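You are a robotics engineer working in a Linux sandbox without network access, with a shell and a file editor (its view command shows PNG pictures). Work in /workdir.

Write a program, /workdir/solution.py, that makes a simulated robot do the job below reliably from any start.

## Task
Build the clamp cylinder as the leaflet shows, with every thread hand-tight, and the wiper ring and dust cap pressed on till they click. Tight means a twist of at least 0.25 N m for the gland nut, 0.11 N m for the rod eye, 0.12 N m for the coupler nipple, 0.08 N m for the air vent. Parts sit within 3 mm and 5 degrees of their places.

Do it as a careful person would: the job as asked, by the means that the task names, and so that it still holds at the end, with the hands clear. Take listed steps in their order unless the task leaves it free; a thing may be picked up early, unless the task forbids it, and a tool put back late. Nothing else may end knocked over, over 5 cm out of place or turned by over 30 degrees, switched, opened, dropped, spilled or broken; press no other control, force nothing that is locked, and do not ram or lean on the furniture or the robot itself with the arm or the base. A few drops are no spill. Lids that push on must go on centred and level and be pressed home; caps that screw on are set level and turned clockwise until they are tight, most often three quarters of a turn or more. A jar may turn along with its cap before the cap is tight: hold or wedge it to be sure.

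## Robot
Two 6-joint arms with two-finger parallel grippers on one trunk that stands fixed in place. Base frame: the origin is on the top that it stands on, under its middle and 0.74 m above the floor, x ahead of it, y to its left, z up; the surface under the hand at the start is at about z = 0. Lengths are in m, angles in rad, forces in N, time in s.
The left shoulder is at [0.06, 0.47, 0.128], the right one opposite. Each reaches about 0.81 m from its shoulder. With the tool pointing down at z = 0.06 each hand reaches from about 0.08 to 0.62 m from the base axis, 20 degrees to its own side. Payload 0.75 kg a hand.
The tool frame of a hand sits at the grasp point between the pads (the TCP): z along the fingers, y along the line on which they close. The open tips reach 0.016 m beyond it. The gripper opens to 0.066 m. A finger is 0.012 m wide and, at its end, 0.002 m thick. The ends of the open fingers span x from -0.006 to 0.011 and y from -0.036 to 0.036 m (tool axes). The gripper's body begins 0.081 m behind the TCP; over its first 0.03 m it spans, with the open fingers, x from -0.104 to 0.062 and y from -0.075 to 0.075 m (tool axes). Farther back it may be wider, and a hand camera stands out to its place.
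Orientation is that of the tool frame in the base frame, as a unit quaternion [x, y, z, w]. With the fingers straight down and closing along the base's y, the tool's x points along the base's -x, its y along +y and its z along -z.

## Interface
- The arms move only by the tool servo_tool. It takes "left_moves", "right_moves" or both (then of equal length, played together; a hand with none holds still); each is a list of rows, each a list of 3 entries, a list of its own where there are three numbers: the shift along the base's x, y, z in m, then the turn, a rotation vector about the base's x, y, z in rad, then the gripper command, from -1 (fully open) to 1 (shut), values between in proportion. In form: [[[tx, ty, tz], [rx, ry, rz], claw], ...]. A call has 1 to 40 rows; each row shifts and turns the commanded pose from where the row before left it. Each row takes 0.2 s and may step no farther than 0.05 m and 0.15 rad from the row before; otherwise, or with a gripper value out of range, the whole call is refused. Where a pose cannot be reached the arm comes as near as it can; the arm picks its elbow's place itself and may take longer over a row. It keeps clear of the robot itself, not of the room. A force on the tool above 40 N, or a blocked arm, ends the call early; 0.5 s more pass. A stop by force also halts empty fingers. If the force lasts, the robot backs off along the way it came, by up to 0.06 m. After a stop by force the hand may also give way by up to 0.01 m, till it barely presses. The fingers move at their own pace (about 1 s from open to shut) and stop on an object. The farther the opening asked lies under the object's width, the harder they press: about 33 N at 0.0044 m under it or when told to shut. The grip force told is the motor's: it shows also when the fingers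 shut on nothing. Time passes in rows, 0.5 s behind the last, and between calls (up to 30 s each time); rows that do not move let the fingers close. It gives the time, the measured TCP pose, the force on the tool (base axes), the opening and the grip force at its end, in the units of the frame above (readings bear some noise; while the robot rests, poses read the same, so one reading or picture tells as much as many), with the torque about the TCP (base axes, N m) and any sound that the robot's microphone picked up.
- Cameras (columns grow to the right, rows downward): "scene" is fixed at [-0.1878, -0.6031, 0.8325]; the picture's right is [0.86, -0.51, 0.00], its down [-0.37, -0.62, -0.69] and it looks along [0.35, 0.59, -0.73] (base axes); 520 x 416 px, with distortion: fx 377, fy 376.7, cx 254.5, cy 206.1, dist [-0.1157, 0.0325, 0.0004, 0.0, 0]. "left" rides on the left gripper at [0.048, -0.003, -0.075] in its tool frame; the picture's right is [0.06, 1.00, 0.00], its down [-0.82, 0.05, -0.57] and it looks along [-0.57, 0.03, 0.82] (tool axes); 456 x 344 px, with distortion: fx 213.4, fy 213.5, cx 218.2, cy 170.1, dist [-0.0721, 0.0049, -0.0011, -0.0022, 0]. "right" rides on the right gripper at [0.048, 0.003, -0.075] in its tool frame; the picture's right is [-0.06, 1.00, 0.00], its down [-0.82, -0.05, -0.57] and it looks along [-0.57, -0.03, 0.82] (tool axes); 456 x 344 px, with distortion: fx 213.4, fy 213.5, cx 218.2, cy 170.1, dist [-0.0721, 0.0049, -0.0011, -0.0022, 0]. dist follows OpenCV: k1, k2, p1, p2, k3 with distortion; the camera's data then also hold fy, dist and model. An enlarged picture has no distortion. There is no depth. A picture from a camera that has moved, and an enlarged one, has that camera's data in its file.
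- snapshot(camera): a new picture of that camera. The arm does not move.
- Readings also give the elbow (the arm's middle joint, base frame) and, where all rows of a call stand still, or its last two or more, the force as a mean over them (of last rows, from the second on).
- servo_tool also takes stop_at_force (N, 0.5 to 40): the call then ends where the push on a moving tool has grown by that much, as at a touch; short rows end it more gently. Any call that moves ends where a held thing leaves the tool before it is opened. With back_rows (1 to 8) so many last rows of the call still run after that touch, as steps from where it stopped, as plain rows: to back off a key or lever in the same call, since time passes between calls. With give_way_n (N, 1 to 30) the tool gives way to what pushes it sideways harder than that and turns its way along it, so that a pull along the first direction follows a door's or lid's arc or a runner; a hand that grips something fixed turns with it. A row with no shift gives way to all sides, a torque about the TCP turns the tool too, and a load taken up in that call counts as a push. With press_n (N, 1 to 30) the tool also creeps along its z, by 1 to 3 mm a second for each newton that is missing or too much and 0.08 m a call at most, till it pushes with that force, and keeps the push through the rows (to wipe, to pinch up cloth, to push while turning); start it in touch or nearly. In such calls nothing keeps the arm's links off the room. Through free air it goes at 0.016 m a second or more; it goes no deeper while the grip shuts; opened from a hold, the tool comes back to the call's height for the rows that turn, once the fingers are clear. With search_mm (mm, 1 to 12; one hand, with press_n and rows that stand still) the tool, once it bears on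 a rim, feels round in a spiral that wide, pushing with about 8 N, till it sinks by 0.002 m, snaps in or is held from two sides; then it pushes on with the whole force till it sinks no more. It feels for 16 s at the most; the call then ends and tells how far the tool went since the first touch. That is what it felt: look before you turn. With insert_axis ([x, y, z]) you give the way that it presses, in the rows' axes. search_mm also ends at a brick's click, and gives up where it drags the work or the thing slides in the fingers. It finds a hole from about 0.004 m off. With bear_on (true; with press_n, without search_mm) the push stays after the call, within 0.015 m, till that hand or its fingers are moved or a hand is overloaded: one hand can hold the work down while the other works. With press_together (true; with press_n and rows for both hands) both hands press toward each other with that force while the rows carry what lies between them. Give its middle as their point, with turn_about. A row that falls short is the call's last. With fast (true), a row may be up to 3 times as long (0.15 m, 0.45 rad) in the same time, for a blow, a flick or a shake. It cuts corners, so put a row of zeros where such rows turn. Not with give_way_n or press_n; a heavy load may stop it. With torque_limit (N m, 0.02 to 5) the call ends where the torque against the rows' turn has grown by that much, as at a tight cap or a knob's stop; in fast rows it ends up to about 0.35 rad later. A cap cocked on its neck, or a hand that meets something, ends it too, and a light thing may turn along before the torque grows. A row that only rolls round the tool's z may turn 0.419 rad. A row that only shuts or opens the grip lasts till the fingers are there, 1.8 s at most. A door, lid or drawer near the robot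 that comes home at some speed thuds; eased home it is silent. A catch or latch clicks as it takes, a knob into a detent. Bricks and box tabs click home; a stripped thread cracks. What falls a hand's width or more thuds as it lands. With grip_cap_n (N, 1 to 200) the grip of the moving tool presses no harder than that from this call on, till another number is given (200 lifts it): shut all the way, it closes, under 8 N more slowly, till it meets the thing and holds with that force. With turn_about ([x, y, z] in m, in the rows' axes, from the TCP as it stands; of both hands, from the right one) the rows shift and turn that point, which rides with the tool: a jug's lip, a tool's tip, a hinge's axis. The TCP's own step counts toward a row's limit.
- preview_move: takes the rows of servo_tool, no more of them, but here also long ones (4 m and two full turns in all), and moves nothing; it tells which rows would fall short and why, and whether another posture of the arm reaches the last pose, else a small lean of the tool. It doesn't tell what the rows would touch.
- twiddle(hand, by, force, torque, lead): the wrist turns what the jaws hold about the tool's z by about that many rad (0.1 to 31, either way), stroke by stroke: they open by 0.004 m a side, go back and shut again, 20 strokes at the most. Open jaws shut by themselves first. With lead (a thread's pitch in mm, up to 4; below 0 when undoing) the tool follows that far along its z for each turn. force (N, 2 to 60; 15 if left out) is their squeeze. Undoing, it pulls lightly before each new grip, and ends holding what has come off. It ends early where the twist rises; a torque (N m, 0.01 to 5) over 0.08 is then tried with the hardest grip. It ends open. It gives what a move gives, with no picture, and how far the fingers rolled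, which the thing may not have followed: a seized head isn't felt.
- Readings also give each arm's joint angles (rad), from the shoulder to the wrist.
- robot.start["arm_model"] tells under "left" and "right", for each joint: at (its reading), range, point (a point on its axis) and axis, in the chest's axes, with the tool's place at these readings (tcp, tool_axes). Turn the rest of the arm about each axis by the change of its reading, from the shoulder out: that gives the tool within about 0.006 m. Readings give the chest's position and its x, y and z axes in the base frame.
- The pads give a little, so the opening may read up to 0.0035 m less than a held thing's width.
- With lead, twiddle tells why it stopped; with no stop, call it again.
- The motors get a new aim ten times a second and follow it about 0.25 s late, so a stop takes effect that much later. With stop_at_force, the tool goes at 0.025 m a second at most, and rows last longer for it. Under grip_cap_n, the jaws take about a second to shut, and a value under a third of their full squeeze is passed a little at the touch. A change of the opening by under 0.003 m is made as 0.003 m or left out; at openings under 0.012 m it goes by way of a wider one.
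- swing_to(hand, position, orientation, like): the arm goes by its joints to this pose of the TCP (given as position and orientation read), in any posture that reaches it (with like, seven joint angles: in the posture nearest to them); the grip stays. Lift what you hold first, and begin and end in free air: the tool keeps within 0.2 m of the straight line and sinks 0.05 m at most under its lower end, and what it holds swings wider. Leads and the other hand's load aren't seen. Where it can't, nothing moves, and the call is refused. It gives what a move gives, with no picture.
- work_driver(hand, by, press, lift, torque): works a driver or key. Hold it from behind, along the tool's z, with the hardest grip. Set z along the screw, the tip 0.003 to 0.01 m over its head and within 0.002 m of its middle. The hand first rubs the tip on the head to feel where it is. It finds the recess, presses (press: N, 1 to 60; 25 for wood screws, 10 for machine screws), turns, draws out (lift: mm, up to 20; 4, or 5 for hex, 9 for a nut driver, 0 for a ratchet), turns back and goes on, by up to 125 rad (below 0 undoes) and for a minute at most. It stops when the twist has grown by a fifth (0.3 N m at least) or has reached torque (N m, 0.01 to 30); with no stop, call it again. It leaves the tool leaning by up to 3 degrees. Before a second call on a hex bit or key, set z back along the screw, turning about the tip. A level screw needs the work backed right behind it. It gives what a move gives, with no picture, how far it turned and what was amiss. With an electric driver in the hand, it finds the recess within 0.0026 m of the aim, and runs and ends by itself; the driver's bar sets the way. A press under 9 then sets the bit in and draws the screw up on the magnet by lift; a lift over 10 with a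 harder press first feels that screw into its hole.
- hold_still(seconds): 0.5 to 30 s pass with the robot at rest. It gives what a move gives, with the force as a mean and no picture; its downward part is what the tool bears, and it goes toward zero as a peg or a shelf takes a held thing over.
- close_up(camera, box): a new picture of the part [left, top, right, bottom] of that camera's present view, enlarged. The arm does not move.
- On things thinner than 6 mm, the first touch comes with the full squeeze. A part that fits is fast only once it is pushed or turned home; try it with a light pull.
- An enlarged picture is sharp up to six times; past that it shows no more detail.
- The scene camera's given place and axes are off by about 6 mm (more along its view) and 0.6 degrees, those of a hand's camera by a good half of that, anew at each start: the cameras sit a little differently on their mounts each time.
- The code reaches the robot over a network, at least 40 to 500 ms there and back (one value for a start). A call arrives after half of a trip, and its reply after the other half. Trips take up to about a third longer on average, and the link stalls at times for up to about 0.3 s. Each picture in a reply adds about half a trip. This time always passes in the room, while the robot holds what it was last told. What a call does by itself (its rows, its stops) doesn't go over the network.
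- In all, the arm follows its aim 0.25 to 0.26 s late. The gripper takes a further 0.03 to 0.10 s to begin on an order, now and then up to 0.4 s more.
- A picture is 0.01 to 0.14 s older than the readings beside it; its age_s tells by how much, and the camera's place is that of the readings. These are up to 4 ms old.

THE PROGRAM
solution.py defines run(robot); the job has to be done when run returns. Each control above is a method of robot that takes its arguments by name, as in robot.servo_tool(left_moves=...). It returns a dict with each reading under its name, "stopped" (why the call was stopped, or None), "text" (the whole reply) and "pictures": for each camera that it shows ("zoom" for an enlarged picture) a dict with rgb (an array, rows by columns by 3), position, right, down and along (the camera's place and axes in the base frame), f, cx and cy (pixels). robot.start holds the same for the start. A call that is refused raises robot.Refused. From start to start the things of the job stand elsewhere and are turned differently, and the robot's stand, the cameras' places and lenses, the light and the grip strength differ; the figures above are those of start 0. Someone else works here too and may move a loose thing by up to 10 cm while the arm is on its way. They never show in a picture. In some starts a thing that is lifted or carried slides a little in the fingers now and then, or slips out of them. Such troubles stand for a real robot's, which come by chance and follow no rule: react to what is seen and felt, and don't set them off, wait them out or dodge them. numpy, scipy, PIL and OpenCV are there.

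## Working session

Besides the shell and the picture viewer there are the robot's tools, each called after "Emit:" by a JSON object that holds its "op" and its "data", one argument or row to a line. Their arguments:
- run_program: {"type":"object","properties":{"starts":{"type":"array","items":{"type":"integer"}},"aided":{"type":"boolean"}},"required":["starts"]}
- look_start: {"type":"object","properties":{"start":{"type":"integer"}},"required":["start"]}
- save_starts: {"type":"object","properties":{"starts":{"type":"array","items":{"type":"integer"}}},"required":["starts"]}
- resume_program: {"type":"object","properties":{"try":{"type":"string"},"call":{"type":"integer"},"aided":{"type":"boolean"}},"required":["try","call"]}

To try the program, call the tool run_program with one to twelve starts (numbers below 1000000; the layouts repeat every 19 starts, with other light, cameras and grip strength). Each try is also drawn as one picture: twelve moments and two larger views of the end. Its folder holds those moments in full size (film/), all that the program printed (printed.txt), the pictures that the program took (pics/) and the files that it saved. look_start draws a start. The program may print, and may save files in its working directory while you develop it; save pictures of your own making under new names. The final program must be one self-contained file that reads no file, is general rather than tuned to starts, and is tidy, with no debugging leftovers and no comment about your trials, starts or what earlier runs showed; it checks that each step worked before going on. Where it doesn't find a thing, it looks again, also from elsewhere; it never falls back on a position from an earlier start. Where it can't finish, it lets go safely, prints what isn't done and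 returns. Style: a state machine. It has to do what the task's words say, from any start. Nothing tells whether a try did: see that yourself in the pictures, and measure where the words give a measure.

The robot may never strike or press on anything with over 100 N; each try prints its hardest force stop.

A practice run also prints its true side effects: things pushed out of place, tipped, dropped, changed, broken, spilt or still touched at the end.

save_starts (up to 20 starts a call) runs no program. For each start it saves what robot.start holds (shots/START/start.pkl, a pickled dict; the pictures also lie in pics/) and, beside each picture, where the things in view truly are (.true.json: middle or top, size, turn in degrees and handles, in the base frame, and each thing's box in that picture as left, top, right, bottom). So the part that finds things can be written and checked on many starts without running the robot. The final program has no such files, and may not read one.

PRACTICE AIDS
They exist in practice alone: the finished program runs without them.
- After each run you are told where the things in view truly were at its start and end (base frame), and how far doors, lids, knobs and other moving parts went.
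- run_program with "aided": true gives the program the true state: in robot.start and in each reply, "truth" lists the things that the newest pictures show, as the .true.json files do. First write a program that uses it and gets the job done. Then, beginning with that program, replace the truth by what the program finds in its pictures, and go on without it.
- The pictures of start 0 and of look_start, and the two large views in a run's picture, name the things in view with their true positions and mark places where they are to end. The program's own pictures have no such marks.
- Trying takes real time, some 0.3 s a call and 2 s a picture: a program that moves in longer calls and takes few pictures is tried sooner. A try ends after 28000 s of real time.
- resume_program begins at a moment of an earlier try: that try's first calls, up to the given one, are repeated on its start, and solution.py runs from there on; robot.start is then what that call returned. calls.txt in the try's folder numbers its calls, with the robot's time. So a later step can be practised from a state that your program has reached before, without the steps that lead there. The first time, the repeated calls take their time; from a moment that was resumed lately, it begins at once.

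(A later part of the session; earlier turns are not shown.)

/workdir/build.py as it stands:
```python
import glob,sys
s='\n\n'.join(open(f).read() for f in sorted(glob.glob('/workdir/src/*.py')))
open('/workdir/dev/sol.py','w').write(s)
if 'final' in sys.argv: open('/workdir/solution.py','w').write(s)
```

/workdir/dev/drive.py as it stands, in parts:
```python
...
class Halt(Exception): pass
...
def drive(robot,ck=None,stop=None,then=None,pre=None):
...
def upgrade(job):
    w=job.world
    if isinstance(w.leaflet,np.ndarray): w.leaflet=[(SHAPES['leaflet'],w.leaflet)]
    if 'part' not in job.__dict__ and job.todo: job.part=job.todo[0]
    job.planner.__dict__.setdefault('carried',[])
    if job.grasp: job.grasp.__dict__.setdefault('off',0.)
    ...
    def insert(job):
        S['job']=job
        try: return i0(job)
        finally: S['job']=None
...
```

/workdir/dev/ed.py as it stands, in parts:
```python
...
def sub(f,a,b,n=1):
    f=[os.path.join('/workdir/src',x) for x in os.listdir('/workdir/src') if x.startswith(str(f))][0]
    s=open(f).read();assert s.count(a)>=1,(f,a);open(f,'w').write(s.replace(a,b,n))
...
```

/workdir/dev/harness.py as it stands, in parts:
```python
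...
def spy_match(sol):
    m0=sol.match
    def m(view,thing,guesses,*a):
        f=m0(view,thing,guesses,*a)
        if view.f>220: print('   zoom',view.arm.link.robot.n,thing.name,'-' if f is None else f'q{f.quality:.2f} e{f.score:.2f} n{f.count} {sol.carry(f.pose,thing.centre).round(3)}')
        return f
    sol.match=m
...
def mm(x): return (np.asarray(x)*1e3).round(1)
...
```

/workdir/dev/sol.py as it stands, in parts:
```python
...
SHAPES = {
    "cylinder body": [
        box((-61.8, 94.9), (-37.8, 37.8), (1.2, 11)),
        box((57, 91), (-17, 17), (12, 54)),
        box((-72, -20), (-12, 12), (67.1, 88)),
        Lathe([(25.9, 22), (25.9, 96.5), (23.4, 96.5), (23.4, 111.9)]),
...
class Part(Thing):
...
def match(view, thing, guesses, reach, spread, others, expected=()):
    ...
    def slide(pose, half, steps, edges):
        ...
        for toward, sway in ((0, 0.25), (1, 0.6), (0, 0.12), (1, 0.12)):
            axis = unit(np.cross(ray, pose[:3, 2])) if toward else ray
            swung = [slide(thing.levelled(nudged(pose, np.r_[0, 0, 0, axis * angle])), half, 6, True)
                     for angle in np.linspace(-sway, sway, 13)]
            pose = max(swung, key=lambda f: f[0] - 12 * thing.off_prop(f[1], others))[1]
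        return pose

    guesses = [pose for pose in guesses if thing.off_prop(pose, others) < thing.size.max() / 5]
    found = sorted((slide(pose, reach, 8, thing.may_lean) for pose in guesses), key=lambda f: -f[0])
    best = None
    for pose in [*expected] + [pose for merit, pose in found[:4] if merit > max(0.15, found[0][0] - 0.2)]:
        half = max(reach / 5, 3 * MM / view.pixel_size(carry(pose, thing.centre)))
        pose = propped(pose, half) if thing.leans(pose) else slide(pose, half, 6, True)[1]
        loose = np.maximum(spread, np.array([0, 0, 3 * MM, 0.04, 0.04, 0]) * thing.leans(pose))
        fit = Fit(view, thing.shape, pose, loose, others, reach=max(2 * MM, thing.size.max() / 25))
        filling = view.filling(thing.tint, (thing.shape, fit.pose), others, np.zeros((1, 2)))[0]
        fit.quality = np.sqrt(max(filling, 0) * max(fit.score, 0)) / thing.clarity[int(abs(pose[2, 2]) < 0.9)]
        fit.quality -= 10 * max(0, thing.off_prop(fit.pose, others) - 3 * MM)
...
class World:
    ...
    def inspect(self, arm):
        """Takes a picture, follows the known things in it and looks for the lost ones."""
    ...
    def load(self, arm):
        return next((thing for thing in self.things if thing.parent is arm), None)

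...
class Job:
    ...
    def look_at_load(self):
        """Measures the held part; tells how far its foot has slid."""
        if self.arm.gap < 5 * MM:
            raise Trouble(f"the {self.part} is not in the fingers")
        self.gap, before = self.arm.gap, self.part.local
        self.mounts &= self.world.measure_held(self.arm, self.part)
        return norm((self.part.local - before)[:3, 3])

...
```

```bash
cd /workdir/dev; cat t65.py; echo ------; cat t64.py; echo -----; cat harness.py; cat ed.py; ls ../runs/092_start918273 | head -30
```

```text
from drive import *
import collections,os
out=collections.defaultdict(list)
for d in sorted(glob.glob('../runs/0[6-9]*')):
    ck=sorted(glob.glob(d+'/ck_00*choose*.pkl'))
    if not ck or not os.path.exists(d+'/log.pkl'): continue
    try: n,job,nm=pickle.load(open(ck[0],'rb'))
    except Exception as e: continue
    upgrade(job);w=job.world;f=open(d+'/log.pkl','rb')
    for t in w.things: t.shape=SHAPES[t.name]
    while 1:
        try: k,name,a,r=pickle.load(f)
        except EOFError: break
        if k>n: break
        w.link.last.update(r)
        if name!='snapshot' or k%3: continue
        p=r['pictures'][a['camera']];p['rgb']=cv2.imdecode(p['rgb'],1);v=View(p,w.arms[a['camera']=='right'])
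        pure=np.array(TINTS['grey']);al=v.colour@pure/(pure@pure);g=(v.tint('grey')>.5)&~grown(v.cover(v.fingers()),4)
        for t in w.things:
            if t.pose is None or t.tint not in('grey','blue'): continue
            m=(v.cover([t.body])>0)
            if (m&g).sum()>60: out[t.name].append((*np.percentile(al[m&g],[50,90]),(m&g).sum()/m.sum()))
for k,v in out.items():
    v=np.array(v);print(k,len(v),'median',np.percentile(v[:,0],[0,5,50,95,100]).round(2),'p90',np.percentile(v[:,1],[50,95,100]).round(2),'share',np.percentile(v[:,2],[50,90]).round(2))
------
from drive import *
L=load('/workdir/runs/091_start918273')
class Rep:
    start=L[0][3];Refused=KeyError;n=0
    def __getattr__(s,name):
        def f(**a):
            s.n+=1;assert L[s.n][1]==name,(s.n,name);return L[s.n][3]
        return f
j=Job(Rep());w=j.world;a=w.arms[1];vent,part=w.parts[:2]
pose=part.resting(np.array([.132,-.361,0]),heading([-.318,-.932])+PI/2,part.tilts[1])
g=Grasp(a,part,pose,heading(-pose[:3,2]),.3)
part.put_on(a,g.local);part.last_seen=part.middle
vent.put_on(w.base,frame(vent.port+Z*vent.seat))
w.survey();print(w.link.robot.n,len(L),[(t.name,t.pose is not None) for t in w.things],a.offsets)
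j.todo.pop(0);j.arm,j.part,j.grasp=a,part,g
w.link.robot=None;j.state=None;pickle.dump((256,j,'stop_over'),open('/workdir/runs/091_start918273/ck_0256_x.pkl','wb'))
-----
"""dev only: logs calls and pictures"""
import pickle,numpy as np,cv2,time
np.set_printoptions(precision=4,suppress=True,linewidth=200)
class Logged:
    def __init__(s,robot):
        s._r=robot;s.start=robot.start;s.Refused=robot.Refused;s.f=open('log.pkl','wb');s.n=0;s.put('start',{},robot.start)
    def put(s,name,a,r):
        r=dict(r)
        if r.get('pictures'):
            r['pictures']={k:dict(p,rgb=cv2.imencode('.png',np.asarray(p['rgb']))[1]) for k,p in r['pictures'].items()}
        pickle.dump((s.n,name,a,r),s.f);s.f.flush()
    def __getattr__(s,name):
        def f(**a):
            r=getattr(s._r,name)(**a);s.n+=1;s.put(name,a,r);return r
        return f
def load(d):
    f=open(d+'/log.pkl','rb');out=[]
    while 1:
        try: e=pickle.load(f)
        except EOFError: return out
        for p in (e[3].get('pictures') or {}).values(): p['rgb']=cv2.imdecode(p['rgb'],1)
        out.append(e)
def spy_match(sol):
    m0=sol.match
    def m(view,thing,guesses,*a):
        f=m0(view,thing,guesses,*a)
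        if view.f>220: print('   zoom',view.arm.link.robot.n,thing.name,'-' if f is None else f'q{f.quality:.2f} e{f.score:.2f} n{f.count} {sol.carry(f.pose,thing.centre).round(3)}')
        return f
    sol.match=m
def save(w,name,extra=None):
    r=w.link.robot;w.link.robot=None;pickle.dump((r.n,w,extra),open(f'ck_{name}_{r.n}.pkl','wb'));w.link.robot=r
def restore(robot,path):
    import glob
    n,w,extra=pickle.load(open(glob.glob('/workdir/runs/'+path+'*.pkl')[0],'rb'));w.link.robot=Logged(robot);w.link.robot.n=n;w.link.last.update(robot.start);return w
_log=None
def log(*a):
    global _log
    if _log is None: _log=open('dbg.txt','a')
    print(*a,file=_log,flush=True)
def _nm(sh):
    import sol
    for k,v in sol.SHAPES.items():
        if len(v)==len(sh) and all(abs(a.centre-b.centre).max()<2e-3 and abs(a.radius-b.radius)<2e-3 for a,b in zip(v,sh)): return k
def mm(x): return (np.asarray(x)*1e3).round(1)
def shot(view,bodies,name,others=(),sc=1):
    with open('fits.pkl','ab') as f: pickle.dump(dict(name=name,jpg=cv2.imencode('.jpg',view.rgb,[1,97])[1],f=view.f,middle=view.middle,tool=view.tool,cam=view.pose,gap=view.gap,table=view.arm.table_colour,pose=bodies[0][1],others=[(_nm(sh),P) for sh,P in others]),f)
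    im=cv2.resize(view.rgb[:,:,::-1].copy(),None,fx=sc,fy=sc)
    for sh,P in bodies:
        for u in view.outline(sh,P,others)[1]: cv2.circle(im,tuple(np.round(((u+.5)*sc-.5)*16).astype(int)),16,(0,255,0),-1,cv2.LINE_AA,4)
    cv2.putText(im,name,(4,14),0,.5,(255,255,0),1);cv2.imwrite(f'v_{name.replace(" ","_")}.png',im)
def spy(sol,draw=True):
    m0=sol.match
    def m(view,thing,guesses,reach,spread,others,*a,**k):
        guesses=list(guesses);f=m0(view,thing,guesses,reach,spread,others,*a,**k)
        if view.f>220:
            n=view.arm.link.robot.n
            log('   zoom',n,thing.name,'-' if f is None else f'q{f.quality:.2f} e{f.score:.2f} n{f.count} {mm(sol.carry(f.pose,thing.centre))}',mm(sol.difference(f.pose,guesses[0])) if f and len(guesses)==1 else '')
            if draw and len(guesses)==1: shot(view,[(thing.shape,f.pose if f else guesses[0])],f'{n:04d} {thing.name}',others)
        return f
    sol.match=m
    c0=sol.Link.call
    def c(s,control,**a):
        r=c0(s,control,**a)
        if control not in('snapshot','close_up'):
            side=a.get('hand') or ('left' if 'left_moves' in a else 'right')
            log('  ',s.robot.n,f"t{r['time']:.0f}",control[:5],side[0],len(a.get(side+'_moves',[])),{k:v for k,v in a.items() if 'moves' not in k and k!='hand'} or '',mm(r[side+'_position']),'F',' '.join(f'{x:.0f}' for x in r[side+'_ft_force']),'Tz',r[side+'_ft_torque'][2],'roll',r[side+'_joint angles'][6],'gap',round(r[side+'_finger_gap']*1e3,1),round(r[side+'_grip_force']),r['stopped'] or '',' '.join(l for l in r['text'].split('\n') if not l.startswith(('time','left','right','chest','pictures','stopped','stops')) or 'out of reach' in l)[:300],{k:v for k,v in r.items() if not k.startswith(('left','right','chest','stopped')) and k not in('time','text','pictures','truth','stops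 so far','heard')} or '')
        return r
    sol.Link.call=c
import os
def sub(f,a,b,n=1):
    f=[os.path.join('/workdir/src',x) for x in os.listdir('/workdir/src') if x.startswith(str(f))][0]
    s=open(f).read();assert s.count(a)>=1,(f,a);open(f,'w').write(s.replace(a,b,n))
def span(f,a,b,new):
    """replace from a up to (not including) b"""
    f=[os.path.join('/workdir/src',x) for x in os.listdir('/workdir/src') if x.startswith(str(f))][0]
    s=open(f).read();i=s.index(a);j=s.index(b,i+1) if b else len(s);open(f,'w').write(s[:i]+new+s[j:])
calls.txt
ck_0257_stop_over_nipple.pkl
ck_0269_choose_nipple.pkl
ck_0302_choose_nipple.pkl
ck_0367_choose_nipple.pkl
ck_0429_choose_nipple.pkl
ck_0451_stop_over_nipple.pkl
ck_0462_choose_nipple.pkl
ck_0470_stop_over_nipple.pkl
ck_0481_choose_nipple.pkl
ck_0496_approach_nipple.pkl
ck_0504_fasten_nipple.pkl
dbg.txt
film
film.png
fits.pkl
log.pkl
pics
printed.txt
solution.py
v_0257_held_coupler_nipple.png
v_0259_held_coupler_nipple.png
v_0272_stop_tube.png
v_0272_wiper_ring.png
v_0273_stop_tube.png
v_0273_wiper_ring.png
v_0274_stop_tube.png
v_0274_wiper_ring.png
v_0279_stop_tube.png
v_0279_wiper_ring.png
```

```bash
cd /workdir/dev; python3 - <<'E'
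from ed import *
sub(50,"""                strength = np.clip((along - 0.3) / 0.45, 0, 1) \\
""","""                strength = np.interp(along, [0.3, 0.75, 1.6, 1.9], [0, 1, 1, name != "grey"]) \\
""")
sub(60,"""    found = sorted((slide(pose, reach, 8, thing.may_lean) for pose in guesses), key=lambda f: -f[0])
""","""    found = [slide(pose, reach, 8, thing.last_seen is not None) for pose in guesses]
    found.sort(key=lambda f: -f[0])
""")
E
cd ..; python3 build.py; grep -n "zoom\|==\|TROUBLE" runs/092*/dbg.txt | grep -v "stop tube\|wiper\|gland\|rod eye\|piston\|body" | head -80; cat src/40_arm.py
```

```text
2:== stop_over coupler nipple call 257 t442 [ 143.2 -361.6   43.7] tilt 68.2
4:== set_down coupler nipple call 258 t465 [230.9 -29.8  41.6] tilt 90.2
14:   zoom 267 coupler nipple q0.00 e0.00 n315 [243.2 -18.9  11. ] 
15:!! TROUBLE set_down the coupler nipple is not where it was
16:== recover coupler nipple call 267 t487 
19:== choose coupler nipple call 269 t490 
21:   zoom 272 coupler nipple q0.39 e0.40 n47 [243.6 110.6  10.8] 
25:   zoom 273 coupler nipple q0.66 e0.31 n146 [ 173.9 -360.6   11. ] 
29:   zoom 274 coupler nipple q0.53 e0.14 n151 [129.6  28.7  20. ] 
35:   zoom 279 coupler nipple q0.18 e0.52 n20 [270.5 153.9  20. ] 
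39:   zoom 280 coupler nipple q0.37 e0.12 n136 [598.3 -71.6  11.1] 
43:   zoom 281 coupler nipple q0.71 e0.31 n141 [ 175.1 -360.1   10.9] 
49:   zoom 285 coupler nipple q1.03 e0.61 n18 [213.   99.9  20. ] 
53:   zoom 286 coupler nipple q0.00 e0.28 n118 [251.3 189.7  20. ] 
55:   zoom 289 coupler nipple q0.63 e0.45 n50 [245.7 112.4  10.9] 
59:   zoom 290 coupler nipple q0.00 e0.00 n0 [286.4 127.5  20. ] 
66:   zoom 296 coupler nipple q0.98 e0.42 n34 [245.9 114.2  11. ] 
68:   zoom 297 coupler nipple q0.92 e0.40 n151 [ 96.9 321.5  17.7] 
70:== pick coupler nipple call 297 t558 [ 96.  335.5   3.5] tilt 44.7
73:   zoom 300 coupler nipple q0.00 e0.35 n218 [ 92.  331.   20.1] 
74:!! TROUBLE pick the coupler nipple is not where it was
75:== recover coupler nipple call 300 t576 
78:== choose coupler nipple call 302 t583 
80:   zoom 305 coupler nipple q0.00 e0.04 n112 [107.9 176.9  20. ] 
86:   zoom 308 coupler nipple q0.31 e0.43 n56 [297.3  60.4  19.9] 
91:   zoom 311 coupler nipple q0.71 e0.54 n24 [240.4  49.6  11. ] 
95:   zoom 312 coupler nipple q0.12 e0.09 n122 [ 258.4 -121.2   11. ] 
100:   zoom 316 coupler nipple q0.28 e0.49 n48 [242.  111.6  11. ] 
104:   zoom 317 coupler nipple q0.60 e0.20 n160 [ 174.7 -354.6   20. ] 
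107:   zoom 318 coupler nipple q0.54 e0.28 n175 [131.5  29.2  20.1] 
111:   zoom 321 coupler nipple q0.42 e0.16 n50 [291.4 185.9  20. ] 
114:   zoom 322 coupler nipple q0.94 e0.47 n33 [245.4 114.7  11.1] 
117:   zoom 323 coupler nipple q0.80 e0.36 n155 [ 96.4 319.9  18.2] 
120:   zoom 326 coupler nipple q0.00 e0.12 n80 [246.7 106.1  20. ] 
123:   zoom 330 coupler nipple q0.00 e0.00 n0 [278.1 138.8  20. ] 
127:   zoom 331 coupler nipple q0.00 e0.24 n135 [ 247.7 -111.3   20. ] 
129:   zoom 334 coupler nipple q0.00 e-0.00 n16 [190.4  91.4  20. ] 
134:   zoom 341 coupler nipple q0.36 e0.20 n42 [413.8 511.3  10.9] 
138:   zoom 342 coupler nipple q0.51 e0.18 n32 [544.3 -64.4  10.8] 
143:   zoom 345 coupler nipple q0.93 e0.55 n25 [133.  -88.6  10.9] 
148:   zoom 346 coupler nipple q0.67 e0.40 n36 [246.3 111.5  10.9] 
152:   zoom 347 coupler nipple q0.00 e0.01 n16 [224.2  47.3  20. ] 
157:   zoom 350 coupler nipple q0.34 e0.10 n104 [453.5 540.8  10.9] 
162:   zoom 351 coupler nipple q0.55 e0.23 n72 [446.3 -96.7  10.9] 
168:   zoom 354 coupler nipple q0.00 e0.00 n0 [180.7  87.   20. ] 
172:   zoom 357 coupler nipple q0.46 e0.13 n120 [467.8 560.6  11. ] 
175:   zoom 361 coupler nipple q0.94 e0.36 n38 [244.9 111.   11. ] 
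177:   zoom 362 coupler nipple q0.86 e0.39 n158 [ 96.6 320.1  17.8] 
179:== pick coupler nipple call 362 t757 [ 95.5 333.9   3.5] tilt 43.7
182:   zoom 365 coupler nipple q0.50 e0.12 n256 [ 92.5 329.6  23.6] 
183:!! TROUBLE pick the coupler nipple is not where it was
184:== recover coupler nipple call 365 t775 
187:== choose coupler nipple call 367 t782 
189:   zoom 370 coupler nipple q0.68 e0.24 n70 [113.3 173.9  11. ] 
194:   zoom 373 coupler nipple q0.51 e0.24 n35 [246.5 110.1  11. ] 
199:   zoom 376 coupler nipple - 
205:   zoom 377 coupler nipple q0.23 e0.24 n36 [239.6  44.6  20. ] 
211:   zoom 381 coupler nipple q0.32 e0.49 n47 [241.8 112.2  11. ] 
215:   zoom 382 coupler nipple q0.54 e0.18 n159 [ 175.4 -354.5   19.9] 
218:   zoom 383 coupler nipple q0.48 e0.16 n153 [129.6  29.   19.9] 
222:   zoom 386 coupler nipple q0.96 e0.45 n38 [245.7 113.5  11. ] 
224:   zoom 387 coupler nipple q0.81 e0.26 n127 [ 96.  319.6  16.8] 
226:   zoom 390 coupler nipple q0.17 e0.16 n85 [248.  106.2  20. ] 
229:   zoom 394 coupler nipple q0.00 e0.12 n124 [ 250.7 -117.3   20. ] 
231:   zoom 397 coupler nipple q0.00 e0.00 n0 [190.7  95.6  20. ] 
236:   zoom 404 coupler nipple q0.41 e0.11 n49 [411.1 513.9  10.9] 
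240:   zoom 405 coupler nipple q0.63 e0.27 n21 [540.  -60.3  10.8] 
245:   zoom 408 coupler nipple q0.34 e0.39 n44 [242.9 107.8  10.9] 
249:   zoom 409 coupler nipple q0.00 e0.00 n0 [229.8  59.9  20. ] 
254:   zoom 412 coupler nipple q0.38 e0.11 n131 [456.  548.7  10.9] 
259:   zoom 413 coupler nipple q0.51 e0.23 n77 [445.8 -93.5  10.9] 
265:   zoom 416 coupler nipple q0.00 e0.44 n22 [205.8  96.7  20. ] 
269:   zoom 419 coupler nipple q0.48 e0.14 n110 [475.2 566.6  10.9] 
273:   zoom 423 coupler nipple q1.03 e0.47 n39 [245.8 114.   11. ] 
275:   zoom 424 coupler nipple q0.91 e0.34 n127 [ 94.9 318.4  17.4] 
277:== pick coupler nipple call 424 t949 [100.8 304.7  30.8] tilt 131.9
280:   zoom 427 coupler nipple q0.31 e0.19 n241 [ 89.9 332.2  19.1] 
281:!! TROUBLE pick the coupler nipple is not where it was
282:== recover coupler nipple call 427 t968 
285:== choose coupler nipple call 429 t974 
# ---------------------------------------------------------------- the arms

OPEN = 66 * MM
TIP = 16 * MM                   # how far the finger tips reach beyond the tool's origin
WRIST_FRICTION = 0.1            # the part of a twist reading that never reaches the fingers
FAST, SLOW = 35 * MM, 8 * MM    # ways per row


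class Trouble(Exception):
    """A step did not work; the state machine decides what follows."""


class Arm:
    """One arm: its kinematics, its calibration and its moves.

    Joint vectors are in the motors' terms, mirrored for the left arm so that
    both arms are alike.  Poses are the true ones as far as calibrated.
    """

    JOINTS = [0, 1, 3, 4, 5, 6]
    AXES = np.array([Z, Y, Y, Z, Y, Z])
    DEAD_BAND = np.array([3.2, 5.5, 5, 0.5, 0.5, 2]) * 1e-3

    def __init__(self, link, side):
        self.link, self.side = link, side
        start = link.last
        model = start["arm_model"][side]
        points = np.array(model["point"])[self.JOINTS] + start["chest position"]
        axes = np.array(model["axis"])[self.JOINTS]
        angles = np.array(model["at"])[self.JOINTS]
        self.signs = np.where(self.AXES[:, 2] > 0, np.sign(axes[0, 2]), 1)
        self.limits = np.sort(np.array(model["range"])[self.JOINTS].T * self.signs, axis=0)
        self.shoulder = points[1]
        turns = self.turns(angles * self.signs)
        tool = frame(np.add(model["tcp"], start["chest position"]), turns[5])
        self.upper = turns[1].T @ (points[2] - points[1]) * [1, 0, 1]
        self.fore = norm(points[4] - points[2])
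        self.flange = frame(Z * norm(tool[:3, 3] - points[4]))
        self.offsets = np.zeros(6)
        self.lens = start["pictures"][side]
        self.given_mount = inverse(tool) @ camera_pose(self.lens)
        self.mount = self.given_mount
        self.slack = np.zeros(6)
        self.claw = -1.0
        self.table_colour = np.array([0.43, -0.18])

    # kinematics

    def turns(self, q):
        return list(itertools.accumulate(map(rot, self.AXES * q[:, None]), np.matmul))

    def chain(self, q):
        """The tool's pose, and a point and the axis of each joint."""
        turns = self.turns(q)
        elbow = self.shoulder + turns[1] @ self.upper
        wrist = elbow + turns[2][:, 2] * self.fore
        points = np.array([self.shoulder] * 2 + [elbow] + [wrist] * 3)
        axes = np.einsum("ijk,ik->ij", turns, self.AXES)
        return frame(wrist, turns[5]) @ self.flange, points, axes

    def tool_at(self, q):
        return self.chain(q + self.offsets)[0]

    def solve(self, pose, spare=0.06):
        """The joints for a pose, elbow up and wrist bent down, or None."""
        wrist = pose @ inverse(self.flange)
        arm = wrist[:3, 3] - self.shoulder
        upper, span = norm(self.upper), norm(arm)
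        bend = (span ** 2 - upper ** 2 - self.fore ** 2) / (2 * upper * self.fore)
        if abs(bend) > 0.985:
            return None
        bend, crook = np.arccos(bend), np.arctan2(self.upper[0], self.upper[2])
        lean = np.arccos(arm[2] / span) - np.arcsin(self.fore * np.sin(bend) / span)
        q = np.array([heading(arm), lean - crook, bend + crook, 0, 0, 0])
        rest = rot(Y * -(q[1] + q[2])) @ rot(Z * -q[0]) @ wrist[:3, :3]
        q[3:] = heading(rest[:2, 2]), np.arccos(rest[2, 2]), np.arctan2(rest[2, 1], -rest[2, 0])
        q = wrap(q - self.offsets)
        inside = (q > self.limits[0] + spare) & (q < self.limits[1] - spare)
        return q if inside.all() and q[4] > 0.25 else None

    def aloft(self, waist, radius, yaw=0.0, tilt=0.0):
        """A posture with the fingers above all that stands on the table."""
        place = self.shoulder * [1, 1, 0] + [radius * np.cos(waist), radius * np.sin(waist), 0.31]
        return self.solve(frame(place, pointing(waist + yaw, tilt)), 0.15)

    def rising(self, q, height, radius=1.0, room=lambda q: 1.0):
        """Postures that lift the hand straight up.  If need be it leans, draws in or dodges for room."""
        path = [q]
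        while len(path) < 40:
            pose = self.tool_at(path[-1])
            inward = (self.shoulder - pose[:3, 3]) * [1, 1, 0]
            lift, across = min(15 * MM, height - pose[2, 3]), np.cross(Z, unit(inward))
            if lift < MM and norm(inward) < radius:
                break
            up, draw, side = np.c_[[Z * lift, unit(inward) * 15 * MM, across * 15 * MM], np.zeros((3, 3))]
            steps = [up, up + np.r_[0, 0, 0, across * 0.06], up + draw, draw, up + side, up - side, up - draw]
            options = [self.solve(nudged(pose, step), np.r_[[0.03] * 5, -1])
                       for step in (steps if lift >= MM else [draw])]
            options = [np.clip(q, *(self.limits * 0.99)) for q in options
                       if q is not None and abs(q - path[-1]).max() < 0.5
                       and self.bend(q) > min(0.35, self.bend(path[-1]) - 0.001)]
            if not options:
                break
            enough = min(12 * MM, room(path[-1]) - 0.3 * MM)
            path.append(options[0] if room(options[0]) > enough else
                        max(options, key=lambda q: min(room(q), enough)))
        return path

    def room(self, q, points, obstacles):
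        """How much room the links and some points that ride with the tool have, up to 3 cm."""
        tool, joints, _ = self.chain(q + self.offsets)
        crook = self.shoulder + self.turns(q)[1] @ (self.upper * [0.33, 0, 1])
        links = clearance(np.vstack([crook, np.linspace(joints[2], joints[3], 8)]), obstacles, 0.07)
        # The robot will not take the middle of its hand nearer to the arm's foot than this.
        middle = carry(self.chain(q)[0], points[abs(points[:, 0]) < 36 * MM])
        guarded = clearance(middle, [(KEEP_OUT, frame(self.shoulder * [1, 1, 0]))])
        return min(clearance(carry(tool, points), obstacles), links - 0.04, guarded)

    def bend(self, q):
        """How far the elbow is from straight."""
        return q[2] + self.offsets[2] - np.arctan2(self.upper[0], self.upper[2])

    def strain(self, q):
        """How awkward a posture is: about 0 at ease and 1 near the arm's limits."""
        return (2 * max(0, 0.8 - self.bend(q)) + 2 * max(0, 0.7 - q[4]) + 2 * max(0, q[4] - 1.85)
                + 0.15 * abs(q[3]) + 0.08 * abs(q[5]))

    # readings

    def read(self, name):
        return self.link.last[f"{self.side}_{name}"]

    @property
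    def q(self):
        """The joint readings, refined by the finer position reading."""
        q = np.array(self.read("joint angles"))[self.JOINTS] * self.signs
        tool, points, axes = self.chain(q)
        jacobian = np.cross(axes, tool[:3, 3] - points).T
        miss = self.read("position") - tool[:3, 3]
        return q + jacobian.T @ np.linalg.solve(jacobian @ jacobian.T + 0.03 * np.eye(3), miss)

    def q_of(self, picture):
        """The joints at which a picture of the hand's camera was taken."""
        q, goal = self.q, camera_pose(picture) @ inverse(self.given_mount)
        for _ in range(2):
            tool, points, axes = self.chain(q)
            jacobian = np.c_[np.cross(axes, tool[:3, 3] - points), axes].T
            q = q + np.linalg.lstsq(jacobian, difference(goal, tool), rcond=1e-3)[0]
        return q

    @property
    def tool(self):
        return self.tool_at(self.q)

    pose = tool

    @property
    def gap(self):
        return self.read("finger_gap")

    @property
    def twist(self):
        """The torque with which the hand turns a thing clockwise."""
        return self.read("ft_torque")[2]

    @property
    def borne(self):
        """Whether something holds the hand up, harder than the joints' friction can."""
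        return self.read("ft_force")[2] > 16

    def bodies(self, q):
        """The hand and both links as bodies."""
        tool, points, _ = self.chain(q + self.offsets)
        found = [(PALM, tool)] + [(shape, tool @ pose) for shape, pose in fingers(self.gap)]
        for a, b in (points[1:3], points[2:4]):
            found.append((LINK, frame(a, aligning(Z, b - a))))
        return found

    # moves

    def send(self, rows, **options):
        """Plays rows of shift and turn; tells why the arm stopped, if it did."""
        for first in range(0, len(rows), 40):
            moves = [[list(row[:3]), list(row[3:]), self.claw] for row in rows[first:first + 40]]
            reply = self.link.call("servo_tool", **{f"{self.side}_moves": moves}, **options)
            if reply["stopped"]:
                self.slack = np.zeros(6)
                return reply["stopped"]
        return None

    def command(self, q):
        """The commanded pose that holds the soft joints at q against weight and friction."""
        tool, points, axes = self.chain(q)
        hand, ahead = carry(tool, -0.11 * Z), np.cross(axes[1], Z)
        sag = np.zeros(6)
        sag[1] = (0.030 * (hand - points[1]) + 0.043 * (points[2] - points[1])) @ ahead
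        sag[2] = 0.032 * (hand - points[2]) @ ahead
        return self.chain(q - sag + self.slack * self.DEAD_BAND)[0]

    def follow(self, path, **options):
        """Goes through joint vectors."""
        poses = [self.command(path[0])]
        for before, q in zip(path, path[1:]):
            self.slack = np.where(abs(q - before) > 3e-4, np.sign(q - before), self.slack)
            poses.append(self.command(q))
        stop = self.send([difference(b, a) for a, b in zip(poses, poses[1:])], **options)
        if not stop:
            crept = np.clip(self.slack - (self.q - path[-1]) / self.DEAD_BAND, -1, 1)
            self.slack = np.where(np.ptp(path, axis=0) < 3e-3, crept, self.slack)
        return stop

    def paced(self, corners, pace):
        """A joint path through the corners, in rows that ease in and out."""
        fine = np.vstack([np.linspace(a, b, 1 + int(20 * abs(b - a).max()), endpoint=False)
                          for a, b in zip(corners, corners[1:])] + [corners[-1]])
        poses = [self.chain(q)[0] for q in fine]
        steps = np.array([difference(b, a) for a, b in zip(poses, poses[1:])])
        rows = np.max([norm(steps[:, :3], axis=1) / pace, norm(steps[:, 3:], axis=1) / 0.12,
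                       abs(np.diff(fine, axis=0)).max(1) / 0.15], axis=0)
        done = np.r_[0, np.cumsum(rows + 1e-9)]
        count = int(done[-1]) + 1 + 2 * (done[-1] > 1)
        speed = np.minimum(1, np.minimum(np.arange(count) + 1, count - np.arange(count)) / 2)
        marks = np.r_[0, np.cumsum(speed)] / speed.sum() * done[-1]
        return np.array([np.interp(marks, done, column) for column in fine.T]).T

    def line(self, goal, pace=SLOW, **options):
        """Moves the tool straight to a pose."""
        start = self.tool
        step = difference(goal, start)
        count = int(max(norm(step[:3]) / pace, norm(step[3:]) / 0.1)) + 1
        path = [self.solve(nudged(start, step * (k + 1) / count), 0) for k in range(count)]
        if any(q is None for q in path):
            raise Trouble(f"out of the {self.side} arm's reach")
        return self.follow([self.q] + path, **options)

    def correct(self, goal):
        """One short step to a pose, which leaves alone the joints that are nearly right."""
        q, aim = self.q, self.solve(goal, 0)
        if aim is None:
            raise Trouble(f"out of the {self.side} arm's reach")
        return self.follow(self.paced([q, np.where(abs(aim - q) < 7e-4, q, aim)], 20 * MM))

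    def settle(self, goal, aside=0.7 * MM, height=2 * MM, ahead=0.02):
        """Corrects the tool until a point ahead of it is near its goal; tells if it came close."""
        lead, pushed = frame(Z * ahead), np.zeros(3)
        for _ in range(8):
            miss = difference(goal @ lead, self.tool @ lead)
            if norm(miss[:2]) < aside and abs(miss[2]) < height and norm(miss[3:]) < 0.02:
                return True
            pushed += miss[:3]
            if norm(pushed) > 20 * MM:
                break
            self.correct(goal)
        return norm(difference(goal @ lead, self.tool @ lead)[:3]) < aside + 2.5 * MM

    def lift(self, height):
        """Lifts the hand, twice if it has been weighing on something."""
        goal = self.tool[2, 3] + height
        for _ in range(2):
            path = self.rising(self.q, goal)
            stop = self.follow(self.paced(path + path[-1:], SLOW))
            if stop or self.tool[2, 3] > goal - 9 * MM:
                break
        return stop

    def roll(self, angle, step, sink=0.0, **options):
        """Turns the hand about its axis, clockwise from above, while it sinks."""
        q = self.q
        end = self.solve(raised(self.tool, -sink), -1) if sink else None
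        end = np.r_[(q if end is None else end)[:5], q[5] + angle]
        return self.follow(np.linspace(q, end, 2 + int(abs(angle) / step)), **options)

    def press(self, force, **options):
        return self.send(np.zeros((6, 6)), press_n=force, **options)

    def relax(self):
        """Takes the push off the tool, which stays where it is."""
        self.send([np.r_[Z * MM, 0, 0, 0]] * 8, stop_at_force=1)

    def aim_gap(self, gap):
        """Sets the opening that the fingers take on during the next move."""
        self.claw = float(np.clip(1 - 2 * gap / OPEN, -1, 1))

    def set_gap(self, gap, **options):
        """Moves the fingers.  That shakes the joints, so no pull is left on them first."""
        q, before = self.q, self.gap
        pulling, self.slack = self.command(q), np.zeros(6)
        self.aim_gap(gap)
        self.send([difference(self.command(q), pulling), np.zeros(6)], **options)
        while abs(self.gap - gap) > 4 * MM and abs(self.gap - before) > MM and self.read("grip_force") < 8:
            before = self.gap
            self.send(np.zeros((1, 6)))


class Link:
    """The robot, with its latest readings and whether a click was heard."""

    def __init__(self, robot):
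        self.robot, self.last, self.clicked = robot, dict(robot.start), False

    def call(self, control, **arguments):
        try:
            reply = getattr(self.robot, control)(**arguments)
        except self.robot.Refused as refusal:
            raise Trouble(f"refused: {refusal}") from None
        self.last.update(reply)
        self.clicked |= any(sound in str(reply.get("heard")) for sound in ("snap", "click"))
        return reply


def camera_pose(picture):
    axes = np.transpose([picture["right"], picture["down"], picture["along"]])
    return frame(picture["position"], Rotation.from_matrix(axes).as_matrix())
```

```bash
cd /workdir; cat src/70_plan.py
```

```text
# ---------------------------------------------------------------- planning

YAWS = np.arange(24) * PI / 12
LEANS = (-0.6, -0.3, 0, 0.3)


def stands(pose):
    return pose[2, 2] > 0.9


class Grasp:
    """A way for an arm to take a part at some pose.

    The hand has a yaw and a lean, and leans back by turn before it sets the part down.
    It holds the part at its waist or middle, or off that along the part's axis.
    """

    def __init__(self, arm, part, pose, yaw, lean=0.0, turn=0.0, off=0.0):
        self.arm, self.part, self.pose = arm, part, pose
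        self.yaw, self.lean, self.turn, self.off = yaw, lean, turn, off
        rotation = pointing(yaw, lean)
        sideways = abs(rotation[:, 1] @ pose[:3, 2]) < 0.5
        at_waist = stands(pose) or part.flats and sideways
        middle = carry(pose, Z * off + (Z * part.waist if at_waist and not off else part.centre))
        aside = 0.7 * MM if part.torque and stands(pose) else 2.5 * MM
        tool = frame(middle - rotation @ [aside, 0, TIP - part.depth], rotation)
        heights = carry(pose, part.points)[:, 2]
        self.tool = raised(tool, max(0, heights.min() + 1.5 * MM - carry(tool, FINGER_SKINS[0])[:, 2].min()))
        self.local = inverse(self.tool) @ pose
        self.rise = max(40 * MM, heights.max() + TIP + 8 * MM - self.tool[2, 3])
        self.width = 2 * np.abs(part.between_pads(self.local)).max()
        self.gap, self.ease = OPEN, -np.inf


def holding(local, yaw, lean, axis):
    """The hand's rotation, near some yaw and lean, that puts the held part's axis along axis."""
    rotation = pointing(yaw, lean)
    return aligning(rotation @ local[:3, 2], axis) @ rotation


class Planner:
    """Chooses arms, grasps and stopovers on the table."""

    def __init__(self, world):
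        self.world = world
        self.failed = []        # poses of the hand at which something went wrong
        self.carried = []       # the parts that have been moved without being turned

    def obstacles(self, without):
        return self.world.bodies(without) + [WALLS]

    def ease(self, arm, tool, heights, gap, obstacles):
        """How easily the hand passes some heights above a pose: at best 1, and -inf if it can't."""
        postures = [arm.solve(raised(tool, height)) for height in heights]
        if any(q is None for q in postures) or np.ptp(postures, axis=0).max() > 1:
            return -np.inf
        points, room = hand_skin(gap), 2 * carry(tool, PALM_SKIN)[:, 2].min()
        for q in postures:
            room = min(room, arm.room(q, points, obstacles))
            if room < 0:
                return -np.inf
        failures = sum(norm(difference(tool, old) * [9, 9, 9, 1, 1, 1]) < 0.5 for old in self.failed)
        return min(room / 0.008 - 0.5, 0.9 + room / 0.3) - max(map(arm.strain, postures)) - 0.5 * failures

    def grasp(self, arm, part, pose, leans=(0,), turn=0.0):
        """The easiest grasp of a part at some pose that is square to it."""
        if abs(pose[2, 2]) < 0.9:
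            yaws = heading(-pose[:3, 2]) + np.arange(1 if turn else 4) * PI / 2
        elif part.flats:
            yaws = heading(pose[:3, 0]) + np.arange(part.flats) * 2 * PI / part.flats
        else:
            yaws = YAWS
        return self.easiest([Grasp(arm, part, pose, yaw, lean, turn) for yaw in yaws for lean in leans])

    def easiest(self, grasps, spares=(20 * MM, 10 * MM)):
        """The easiest of some grasps of a part, with the opening that it needs."""
        part = grasps[0].part
        obstacles = self.obstacles([part])
        for grasp in grasps:
            if grasp.width > 60 * MM or grasp.arm.solve(grasp.tool) is None \
                    or clearance(carry(grasp.tool, PALM_SKIN), [(part.shape, grasp.pose)]) < 2 * MM:
                continue
            for spare in spares:
                gap = min(grasp.width + spare, OPEN)
                ease = self.ease(grasp.arm, grasp.tool, np.linspace(0, grasp.rise, 3), gap, obstacles)
                ease -= 30 * (20 * MM - spare)
                if ease > grasp.ease:
                    grasp.ease, grasp.gap = ease, gap
                if ease > 0.6:
                    break
            grasp.ease -= 0.4 * abs(grasp.lean) * (not grasp.turn) + 0.5 * abs(grasp.local[1, 2])
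        return max(grasps, key=lambda grasp: grasp.ease)

    def turning(self, arm, part, pose):
        return self.grasp(arm, part, pose, [0.87], PI / 2)

    # mounting

    def assembly(self):
        base = self.world.base
        return [base] + [part for part in self.world.parts if part.parent is base]

    def over_port(self, part, local, yaw, height):
        """The tool's pose that holds a part upright, its foot at some height on its way."""
        rotation = holding(local, yaw, 0, Z)
        foot = carry(self.world.base.pose, part.port + Z * height)
        return frame(foot - rotation @ local[:3, 3], rotation)

    def mounting(self, arm, part, local):
        """The ease and the yaw of the best way down; a thread starts where the hand can turn far."""
        obstacles, options = self.obstacles(self.assembly()), []
        heights = np.linspace(0, part.rims[0] + 10 * MM - part.entry, 3)
        for yaw in YAWS:
            tool = self.over_port(part, local, yaw, part.entry)
            ease = self.ease(arm, tool, heights, part.width, obstacles)
            if part.torque and ease > -np.inf:
                ease += 0.15 * (self.free_roll(arm, arm.solve(tool), 1) - 5)
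            options.append((ease, yaw))
        return max(options)

    def seated(self, arm, part, turning=False):
        """The grasp of a part in its place that is nearest at hand, or that can turn it farthest.

        A hexagon is taken off its flats only where there is little room to turn.
        On a cocked ring, one finger comes over the high side.
        """
        obstacles, place, options = self.obstacles(self.assembly()), part.pose[:3, 3], []
        place = place + Z * part.sinks * max(0, BARREL_TOP + MM + part.depth - part.waist - place[2])
        for step in range(0, 24, 12 if part.flats == 2 else 1):
            yaw = heading(part.pose[:3, 0]) + YAWS[step]
            grasp = Grasp(arm, part, frame(place, rot(Z * yaw)), yaw)
            q = arm.solve(grasp.tool)
            if q is not None and arm.room(q, hand_skin(part.width + 16 * MM), obstacles) > 0:
                merit = 0 if turning else -1.2 * abs(q[5] - arm.q[5])
                if part.tips:
                    merit += 30 * max(0, abs(grasp.tool[:3, 1] @ part.pose[:3, 2]) - 0.1)
                if turning or part.flats == 6:
                    merit += self.free_roll(arm, q, 1) * (0.6 if step * part.flats % 24 else 1)
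                options.append((merit, yaw, grasp))
        if not options:
            raise Trouble(f"the {part} is out of reach in its place")
        return max(options)[2]

    def free_roll(self, arm, q, way):
        """How far the hand can turn from a posture, clockwise (1) or back (-1)."""
        obstacles, points, tool = self.obstacles(self.assembly()), hand_skin(OPEN), arm.tool_at(q)
        limit, angle = (2.8 if way > 0 else 2.95) - way * q[5], 0.1
        while angle < limit + 0.05:
            spare = clearance(carry(tool @ spin(way * angle), points), obstacles, 0.06) - 5 * MM
            if spare < 0:
                break
            angle += max(0.05, spare / 0.125)
        return max(0, min(angle - 0.05, limit))

    # stopovers

    def free_cells(self, part, arms):
        """Places on the table with room around them that suit the arms, the best first."""
        cells = grid(np.arange(-0.01, 0.5, 0.015), np.arange(-0.5, 0.5, 0.015), [0.01])
        room = gaps(cells, self.obstacles([part])) - part.size[:2].max() / 2
        merit = np.minimum(room, 0.06) - 0.04 * norm(cells - part.middle, axis=1)
        merit -= 0.3 * np.maximum(0.13 - cells[:, 0], 0)        # the table's edge is behind
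        for arm in arms:
            reach = norm((cells - arm.shoulder)[:, :2], axis=1)
            merit -= 0.2 * np.maximum(abs(reach - 0.34) - 0.07, 0) + (reach > 0.57)
        merit[room < 12 * MM] = -1
        while merit.max() > -0.5:
            cell = cells[merit.argmax()]
            merit[norm(cells - cell, axis=1) < 0.04] = -1
            yield cell

    def laying(self, grasp, local, cell, yaw):
        """The tool's pose that sets a part down at a cell; aslant, if it has swung too far in the fingers."""
        part, lean, was = grasp.part, grasp.lean - grasp.turn, angle_between(grasp.pose[:3, 2], Z)
        if grasp.turn:      # a squat part need not be quite upright
            tilt = PI / 2 if was > 2.7 else 0.15 * (part.size[2] < part.size[0])
            level = -rot(Z * yaw) @ X
        else:               # as it was, or at a better tilt near that
            tilt = min(abs(part.tilts), key=lambda tilt: max(abs(tilt - was), 0.24))
            level = unit(pointing(yaw, lean) @ local[:3, 2] * [1, 1, 0])
        axis = np.cos(tilt) * Z + np.sin(tilt) * level
        for rotation in (holding(local, yaw, lean, axis), pointing(yaw, lean)):
            held = frame(rotation=rotation) @ local
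            tool = frame(cell - carry(held, part.centre), rotation)
            tool[2, 3] = self.world.floor(part, frame(cell)) - carry(held, part.points)[:, 2].min()
            if grasp.turn or carry(tool, PALM_SKIN)[:, 2].min() > 0:
                break
        return tool

    def outlook(self, part, pose, fitters):
        """How near a part at some pose is to being mounted; each stopover costs 1."""
        if stands(pose):
            return max([-2] + [min(self.grasp(arm, part, pose).ease, ease) for arm, ease in fitters.items()])
        return max(self.turning(arm, part, pose).ease - (1 if arm in fitters else 1.3)
                   for arm in self.world.arms) - (pose[2, 2] < -0.9)

    def stopover(self, grasp, local, fitters):
        """The merit, cell and hand's yaw of the best place to set a part down for another grasp."""
        arm, part = grasp.arm, grasp.part
        obstacles, best = self.obstacles([part]), (-np.inf, None, None)
        lists = [self.free_cells(part, {arm, other}) for other in self.world.arms
                 if other in fitters or other is arm]
        cells = (cell for pair in itertools.zip_longest(*lists) for cell in pair if cell is not None)
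        for count, cell in enumerate(itertools.islice(cells, 16)):
            options = []
            for yaw in YAWS[::2]:
                tool = self.laying(grasp, local, cell, yaw)
                ease = self.ease(arm, tool, (0, 0.02, 0.05), grasp.width + 16 * MM, obstacles)
                if ease > -np.inf and clearance(carry(tool @ local, part.points), obstacles) > 10 * MM:
                    options.append((ease, yaw, tool @ local))
            options.sort(key=lambda option: -option[0])
            for ease, yaw, laid in options[:1] if options and stands(options[0][2]) else options:
                merit = 0.5 * ease + self.outlook(part, laid, fitters) - 0.02 * count
                if merit > best[0]:
                    best = merit, cell, yaw
            if best[0] > 1.2 - 0.1 * count:
                break
        return best

    def fitters(self, part):
        """The arms that can mount a part, and how easily."""
        local = Grasp(None, part, np.eye(4), 0).local
        eases = {arm: self.mounting(arm, part, local)[0] for arm in self.world.arms}
        return {arm: ease for arm, ease in eases.items() if ease > max(eases.values()) - 0.5}

    def plan(self, part):
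        """The next grasp for a part, if there is any, and whether it is the one that mounts it."""
        fitters, pose, options = self.fitters(part), part.pose, [(-np.inf, None, False)]
        if not fitters:
            raise Trouble(f"no arm can reach the place of the {part}")
        for arm in fitters if stands(pose) else []:
            grasp = self.grasp(arm, part, pose)
            options.append((1.5 * min(grasp.ease, fitters[arm]) + 1, grasp, True))
        for turn, arm in itertools.product([False] if stands(pose) else [True, False], self.world.arms):
            if max(option[0] for option in options) > 1.2 - (not turn and not stands(pose)):
                break
            grasp = self.turning(arm, part, pose) if turn else self.grasp(arm, part, pose, LEANS)
            if grasp.ease > -np.inf:
                merit = self.stopover(grasp, grasp.local, fitters)[0] + grasp.ease - 1
                options.append((merit - (0 if turn else 0.5 * self.carried.count(part)), grasp, False))
        _, grasp, mounts = max(options, key=lambda option: option[0])
        return grasp or self.freeing(part), mounts

    def freeing(self, part):
        """A grasp for a cornered part: askew or by an end, or else of a loose part beside it."""
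        pose, arms = part.pose, self.world.arms
        offs = np.array([0, -0.33, 0.33] if abs(pose[2, 2]) < 0.9 else [0]) * part.size[2]
        ways = grid(heading(pose[:3, 2]) + YAWS, (-0.6, -0.3, 0, 0.4, 0.8), [0], offs)
        grasp = self.easiest([Grasp(arm, part, pose, *way) for arm in arms for way in ways], [8 * MM])
        near = [other for other in self.world.parts if other.spot and other not in [part, *self.carried]
                and norm((other.middle - part.middle)[:2]) < 45 * MM + other.size.max()]
        for other in near if grasp.ease < -0.5 else []:
            options = [self.grasp(arm, other, other.pose, LEANS) for arm in arms]
            grasp = max([grasp] + options, key=lambda grasp: grasp.ease)
        return grasp if grasp.ease > -np.inf else None
```

```bash
cd /workdir/dev; cat > t66.py <<'E'
from drive import *
L=load('/workdir/runs/092_start918273')
spy_match(sol)
for ck,snaps in (('0269',(271,278,295)),('0302',(314,320,360)),('0367',(380,385,422))):
  for s in snaps:
    n,job,nm=pickle.load(open(glob.glob(f'/workdir/runs/092*/ck_{ck}*')[0],'rb'));upgrade(job);w=job.world
    for t in w.things: t.shape=SHAPES[t.name]
    while L[s][1]!='snapshot': s+=1
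    zs=[];k=s+1
    while L[k][1]=='close_up': zs.append(k);k+=1
    class Rep:
        Refused=KeyError;n=s
        def snapshot(self,camera): return L[s][3]
        def close_up(self,camera,box):
            k=min(zs,key=lambda k:abs(np.subtract(L[k][2]['box'],box)).sum());self.n=(k,int(abs(np.subtract(L[k][2]['box'],box)).sum()));return L[k][3]
    w.link.robot=Rep();w.link.last.update(L[s-1][3]);print('snapshot',s,zs)
    p=w.parts[1];p.may_lean=s>290 and s not in(314,315,380)
    w.inspect(w.arms[L[s][2]['camera']=='right']);print('  ->',p.trust,p.pose is not None and mm(p.middle))
E
python3 t66.py 2>&1 | grep -v "stop tube\|wiper\|gland\|rod eye\|piston\|body"
```

```text
Traceback (most recent call last):
  File "/workdir/dev/t66.py", line 8, in <module>
    while L[s][1]!='snapshot': s+=1
          ~^^^
IndexError: list index out of range
```

```bash
cd /workdir/dev; sed -i "s/^L=load(\(.*\))$/L={e[0]:e for e in load(\1)}/" t66.py; python3 t66.py 2>&1 | grep -v "stop tube\|wiper\|gland\|rod eye\|piston\|body"
```

```text
snapshot 271 [272, 273, 274]
   zoom (272, 0) coupler nipple q0.37 e0.45 n53 [0.245 0.112 0.011]
   zoom (273, 0) coupler nipple q0.89 e0.59 n159 [ 0.174 -0.359  0.011]
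  -> 0.8889282519721654 [ 174.2 -359.5   11. ]
snapshot 278 [279, 280, 281]
   zoom (279, 0) coupler nipple q0.23 e0.47 n20 [0.271 0.155 0.02 ]
   zoom (280, 2) coupler nipple q0.34 e0.11 n134 [ 0.592 -0.072  0.011]
   zoom (281, 0) coupler nipple q0.95 e0.59 n152 [ 0.175 -0.359  0.011]
  -> 0.9519546866222781 [ 175.2 -358.7   11. ]
snapshot 295 [296, 297]
   zoom (296, 0) coupler nipple q1.05 e0.48 n31 [0.246 0.113 0.011]
  -> 0.0 False
snapshot 315 [316, 317, 318]
   zoom (316, 0) coupler nipple q0.27 e0.46 n64 [0.242 0.109 0.011]
   zoom (317, 0) coupler nipple q0.60 e0.21 n160 [ 0.175 -0.355  0.02 ]
   zoom (318, 0) coupler nipple q0.51 e0.12 n150 [0.13  0.029 0.02 ]
  -> 0.0 False
snapshot 320 [321, 322, 323]
   zoom (322, 0) coupler nipple q0.89 e0.45 n33 [0.245 0.114 0.011]
  -> 0.0 False
snapshot 360 [361, 362]
   zoom (361, 0) coupler nipple q0.72 e0.47 n29 [0.246 0.112 0.011]
  -> 0.0 False
snapshot 380 [381, 382, 383]
   zoom (381, 0) coupler nipple q0.32 e0.49 n47 [0.242 0.112 0.011]
   zoom (382, 0) coupler nipple q0.53 e0.17 n162 [ 0.176 -0.355  0.02 ]
   zoom (383, 0) coupler nipple q0.47 e0.16 n152 [0.129 0.028 0.02 ]
  -> 0.0 False
snapshot 385 [386, 387]
   zoom (386, 0) coupler nipple q0.95 e0.43 n38 [0.246 0.114 0.011]
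  -> 0.0 False
snapshot 422 [423, 424]
   zoom (423, 0) coupler nipple q1.01 e0.46 n38 [0.246 0.114 0.011]
  -> 0.0 False
```

```bash
cd /workdir; cat > solution.py <<'E'
import sys; sys.path.insert(0,'/workdir/dev')
from drive import *
def pre(j):
    j.arm.claw=1.
    j.look_at_load()
    return j.put_back
def run(robot): drive(robot,'091_start918273/256',pre=pre,stop=lambda j,n:n=='fasten')
E
```

```text
(no output)
```

Emit:
{"op": "resume_program", "data": {
  "try": "089_start918273",
  "call": 256
}}

```text
start 918273: the program ran to its end; ended at 722 s after 138 calls; force stops 0; side effects: hc nipple is still touched; picture: runs/093_start918273/film.png
truly, at the start (base frame, m): cylinder body middle [0.12, 0.099, 0.056], turned 79.0 degrees; piston rod middle [0.248, 0.113, 0.08], turned -116.0 degrees; stop tube middle [0.254, 0.195, 0.015], turned 157.0 degrees; return spring middle [0.199, 0.318, 0.027], turned 142.0 degrees; guide bush middle [0.286, 0.46, 0.011], turned 23.0 degrees; rod seal middle [0.097, 0.33, 0.004], turned 89.0 degrees; coupler nipple middle [0.11, -0.309, 0.011], turned -35.0 degrees; air vent middle [0.252, 0.038, 0.009], turned 62.0 degrees; dust cap middle [0.226, -0.218, 0.011], turned 9.0 degrees; gland nut middle [0.148, -0.065, 0.02], turned -61.0 degrees; wiper ring middle [0.263, -0.118, 0.006], turned 118.0 degrees; rod eye middle [-0.002, -0.296, 0.011], turned 94.0 degrees; leaflet middle [0.47, 0.273, 0.133], turned -89.0 degrees; fitting holder middle [0.1, -0.225, 0.01], turned -90.0 degrees
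truly, at the end (base frame, m): cylinder body middle [0.12, 0.101, 0.056], turned 79.0 degrees; piston rod middle [0.248, 0.113, 0.08], turned -116.0 degrees; stop tube middle [0.254, 0.195, 0.015], turned 157.0 degrees; return spring middle [0.199, 0.318, 0.027], turned 142.0 degrees; guide bush middle [0.286, 0.46, 0.011], turned 23.0 degrees; rod seal middle [0.097, 0.33, 0.004], turned 89.0 degrees; coupler nipple middle [0.132, 0.162, 0.069], turned -120.0 degrees; air vent middle [0.105, 0.031, 0.095], turned 90.0 degrees; dust cap middle [0.226, -0.218, 0.011], turned 9.0 degrees; gland nut middle [0.148, -0.065, 0.02], turned -61.0 degrees; wiper ring middle [0.263, -0.118, 0.006], turned 118.0 degrees; rod eye middle [-0.002, -0.296, 0.011], turned 94.0 degrees; leaflet middle [0.47, 0.273, 0.133], turned -89.0 degrees; fitting holder middle [0.1, -0.225, 0.01], turned -90.0 degrees
set_down: the coupler nipple is not where it was
```

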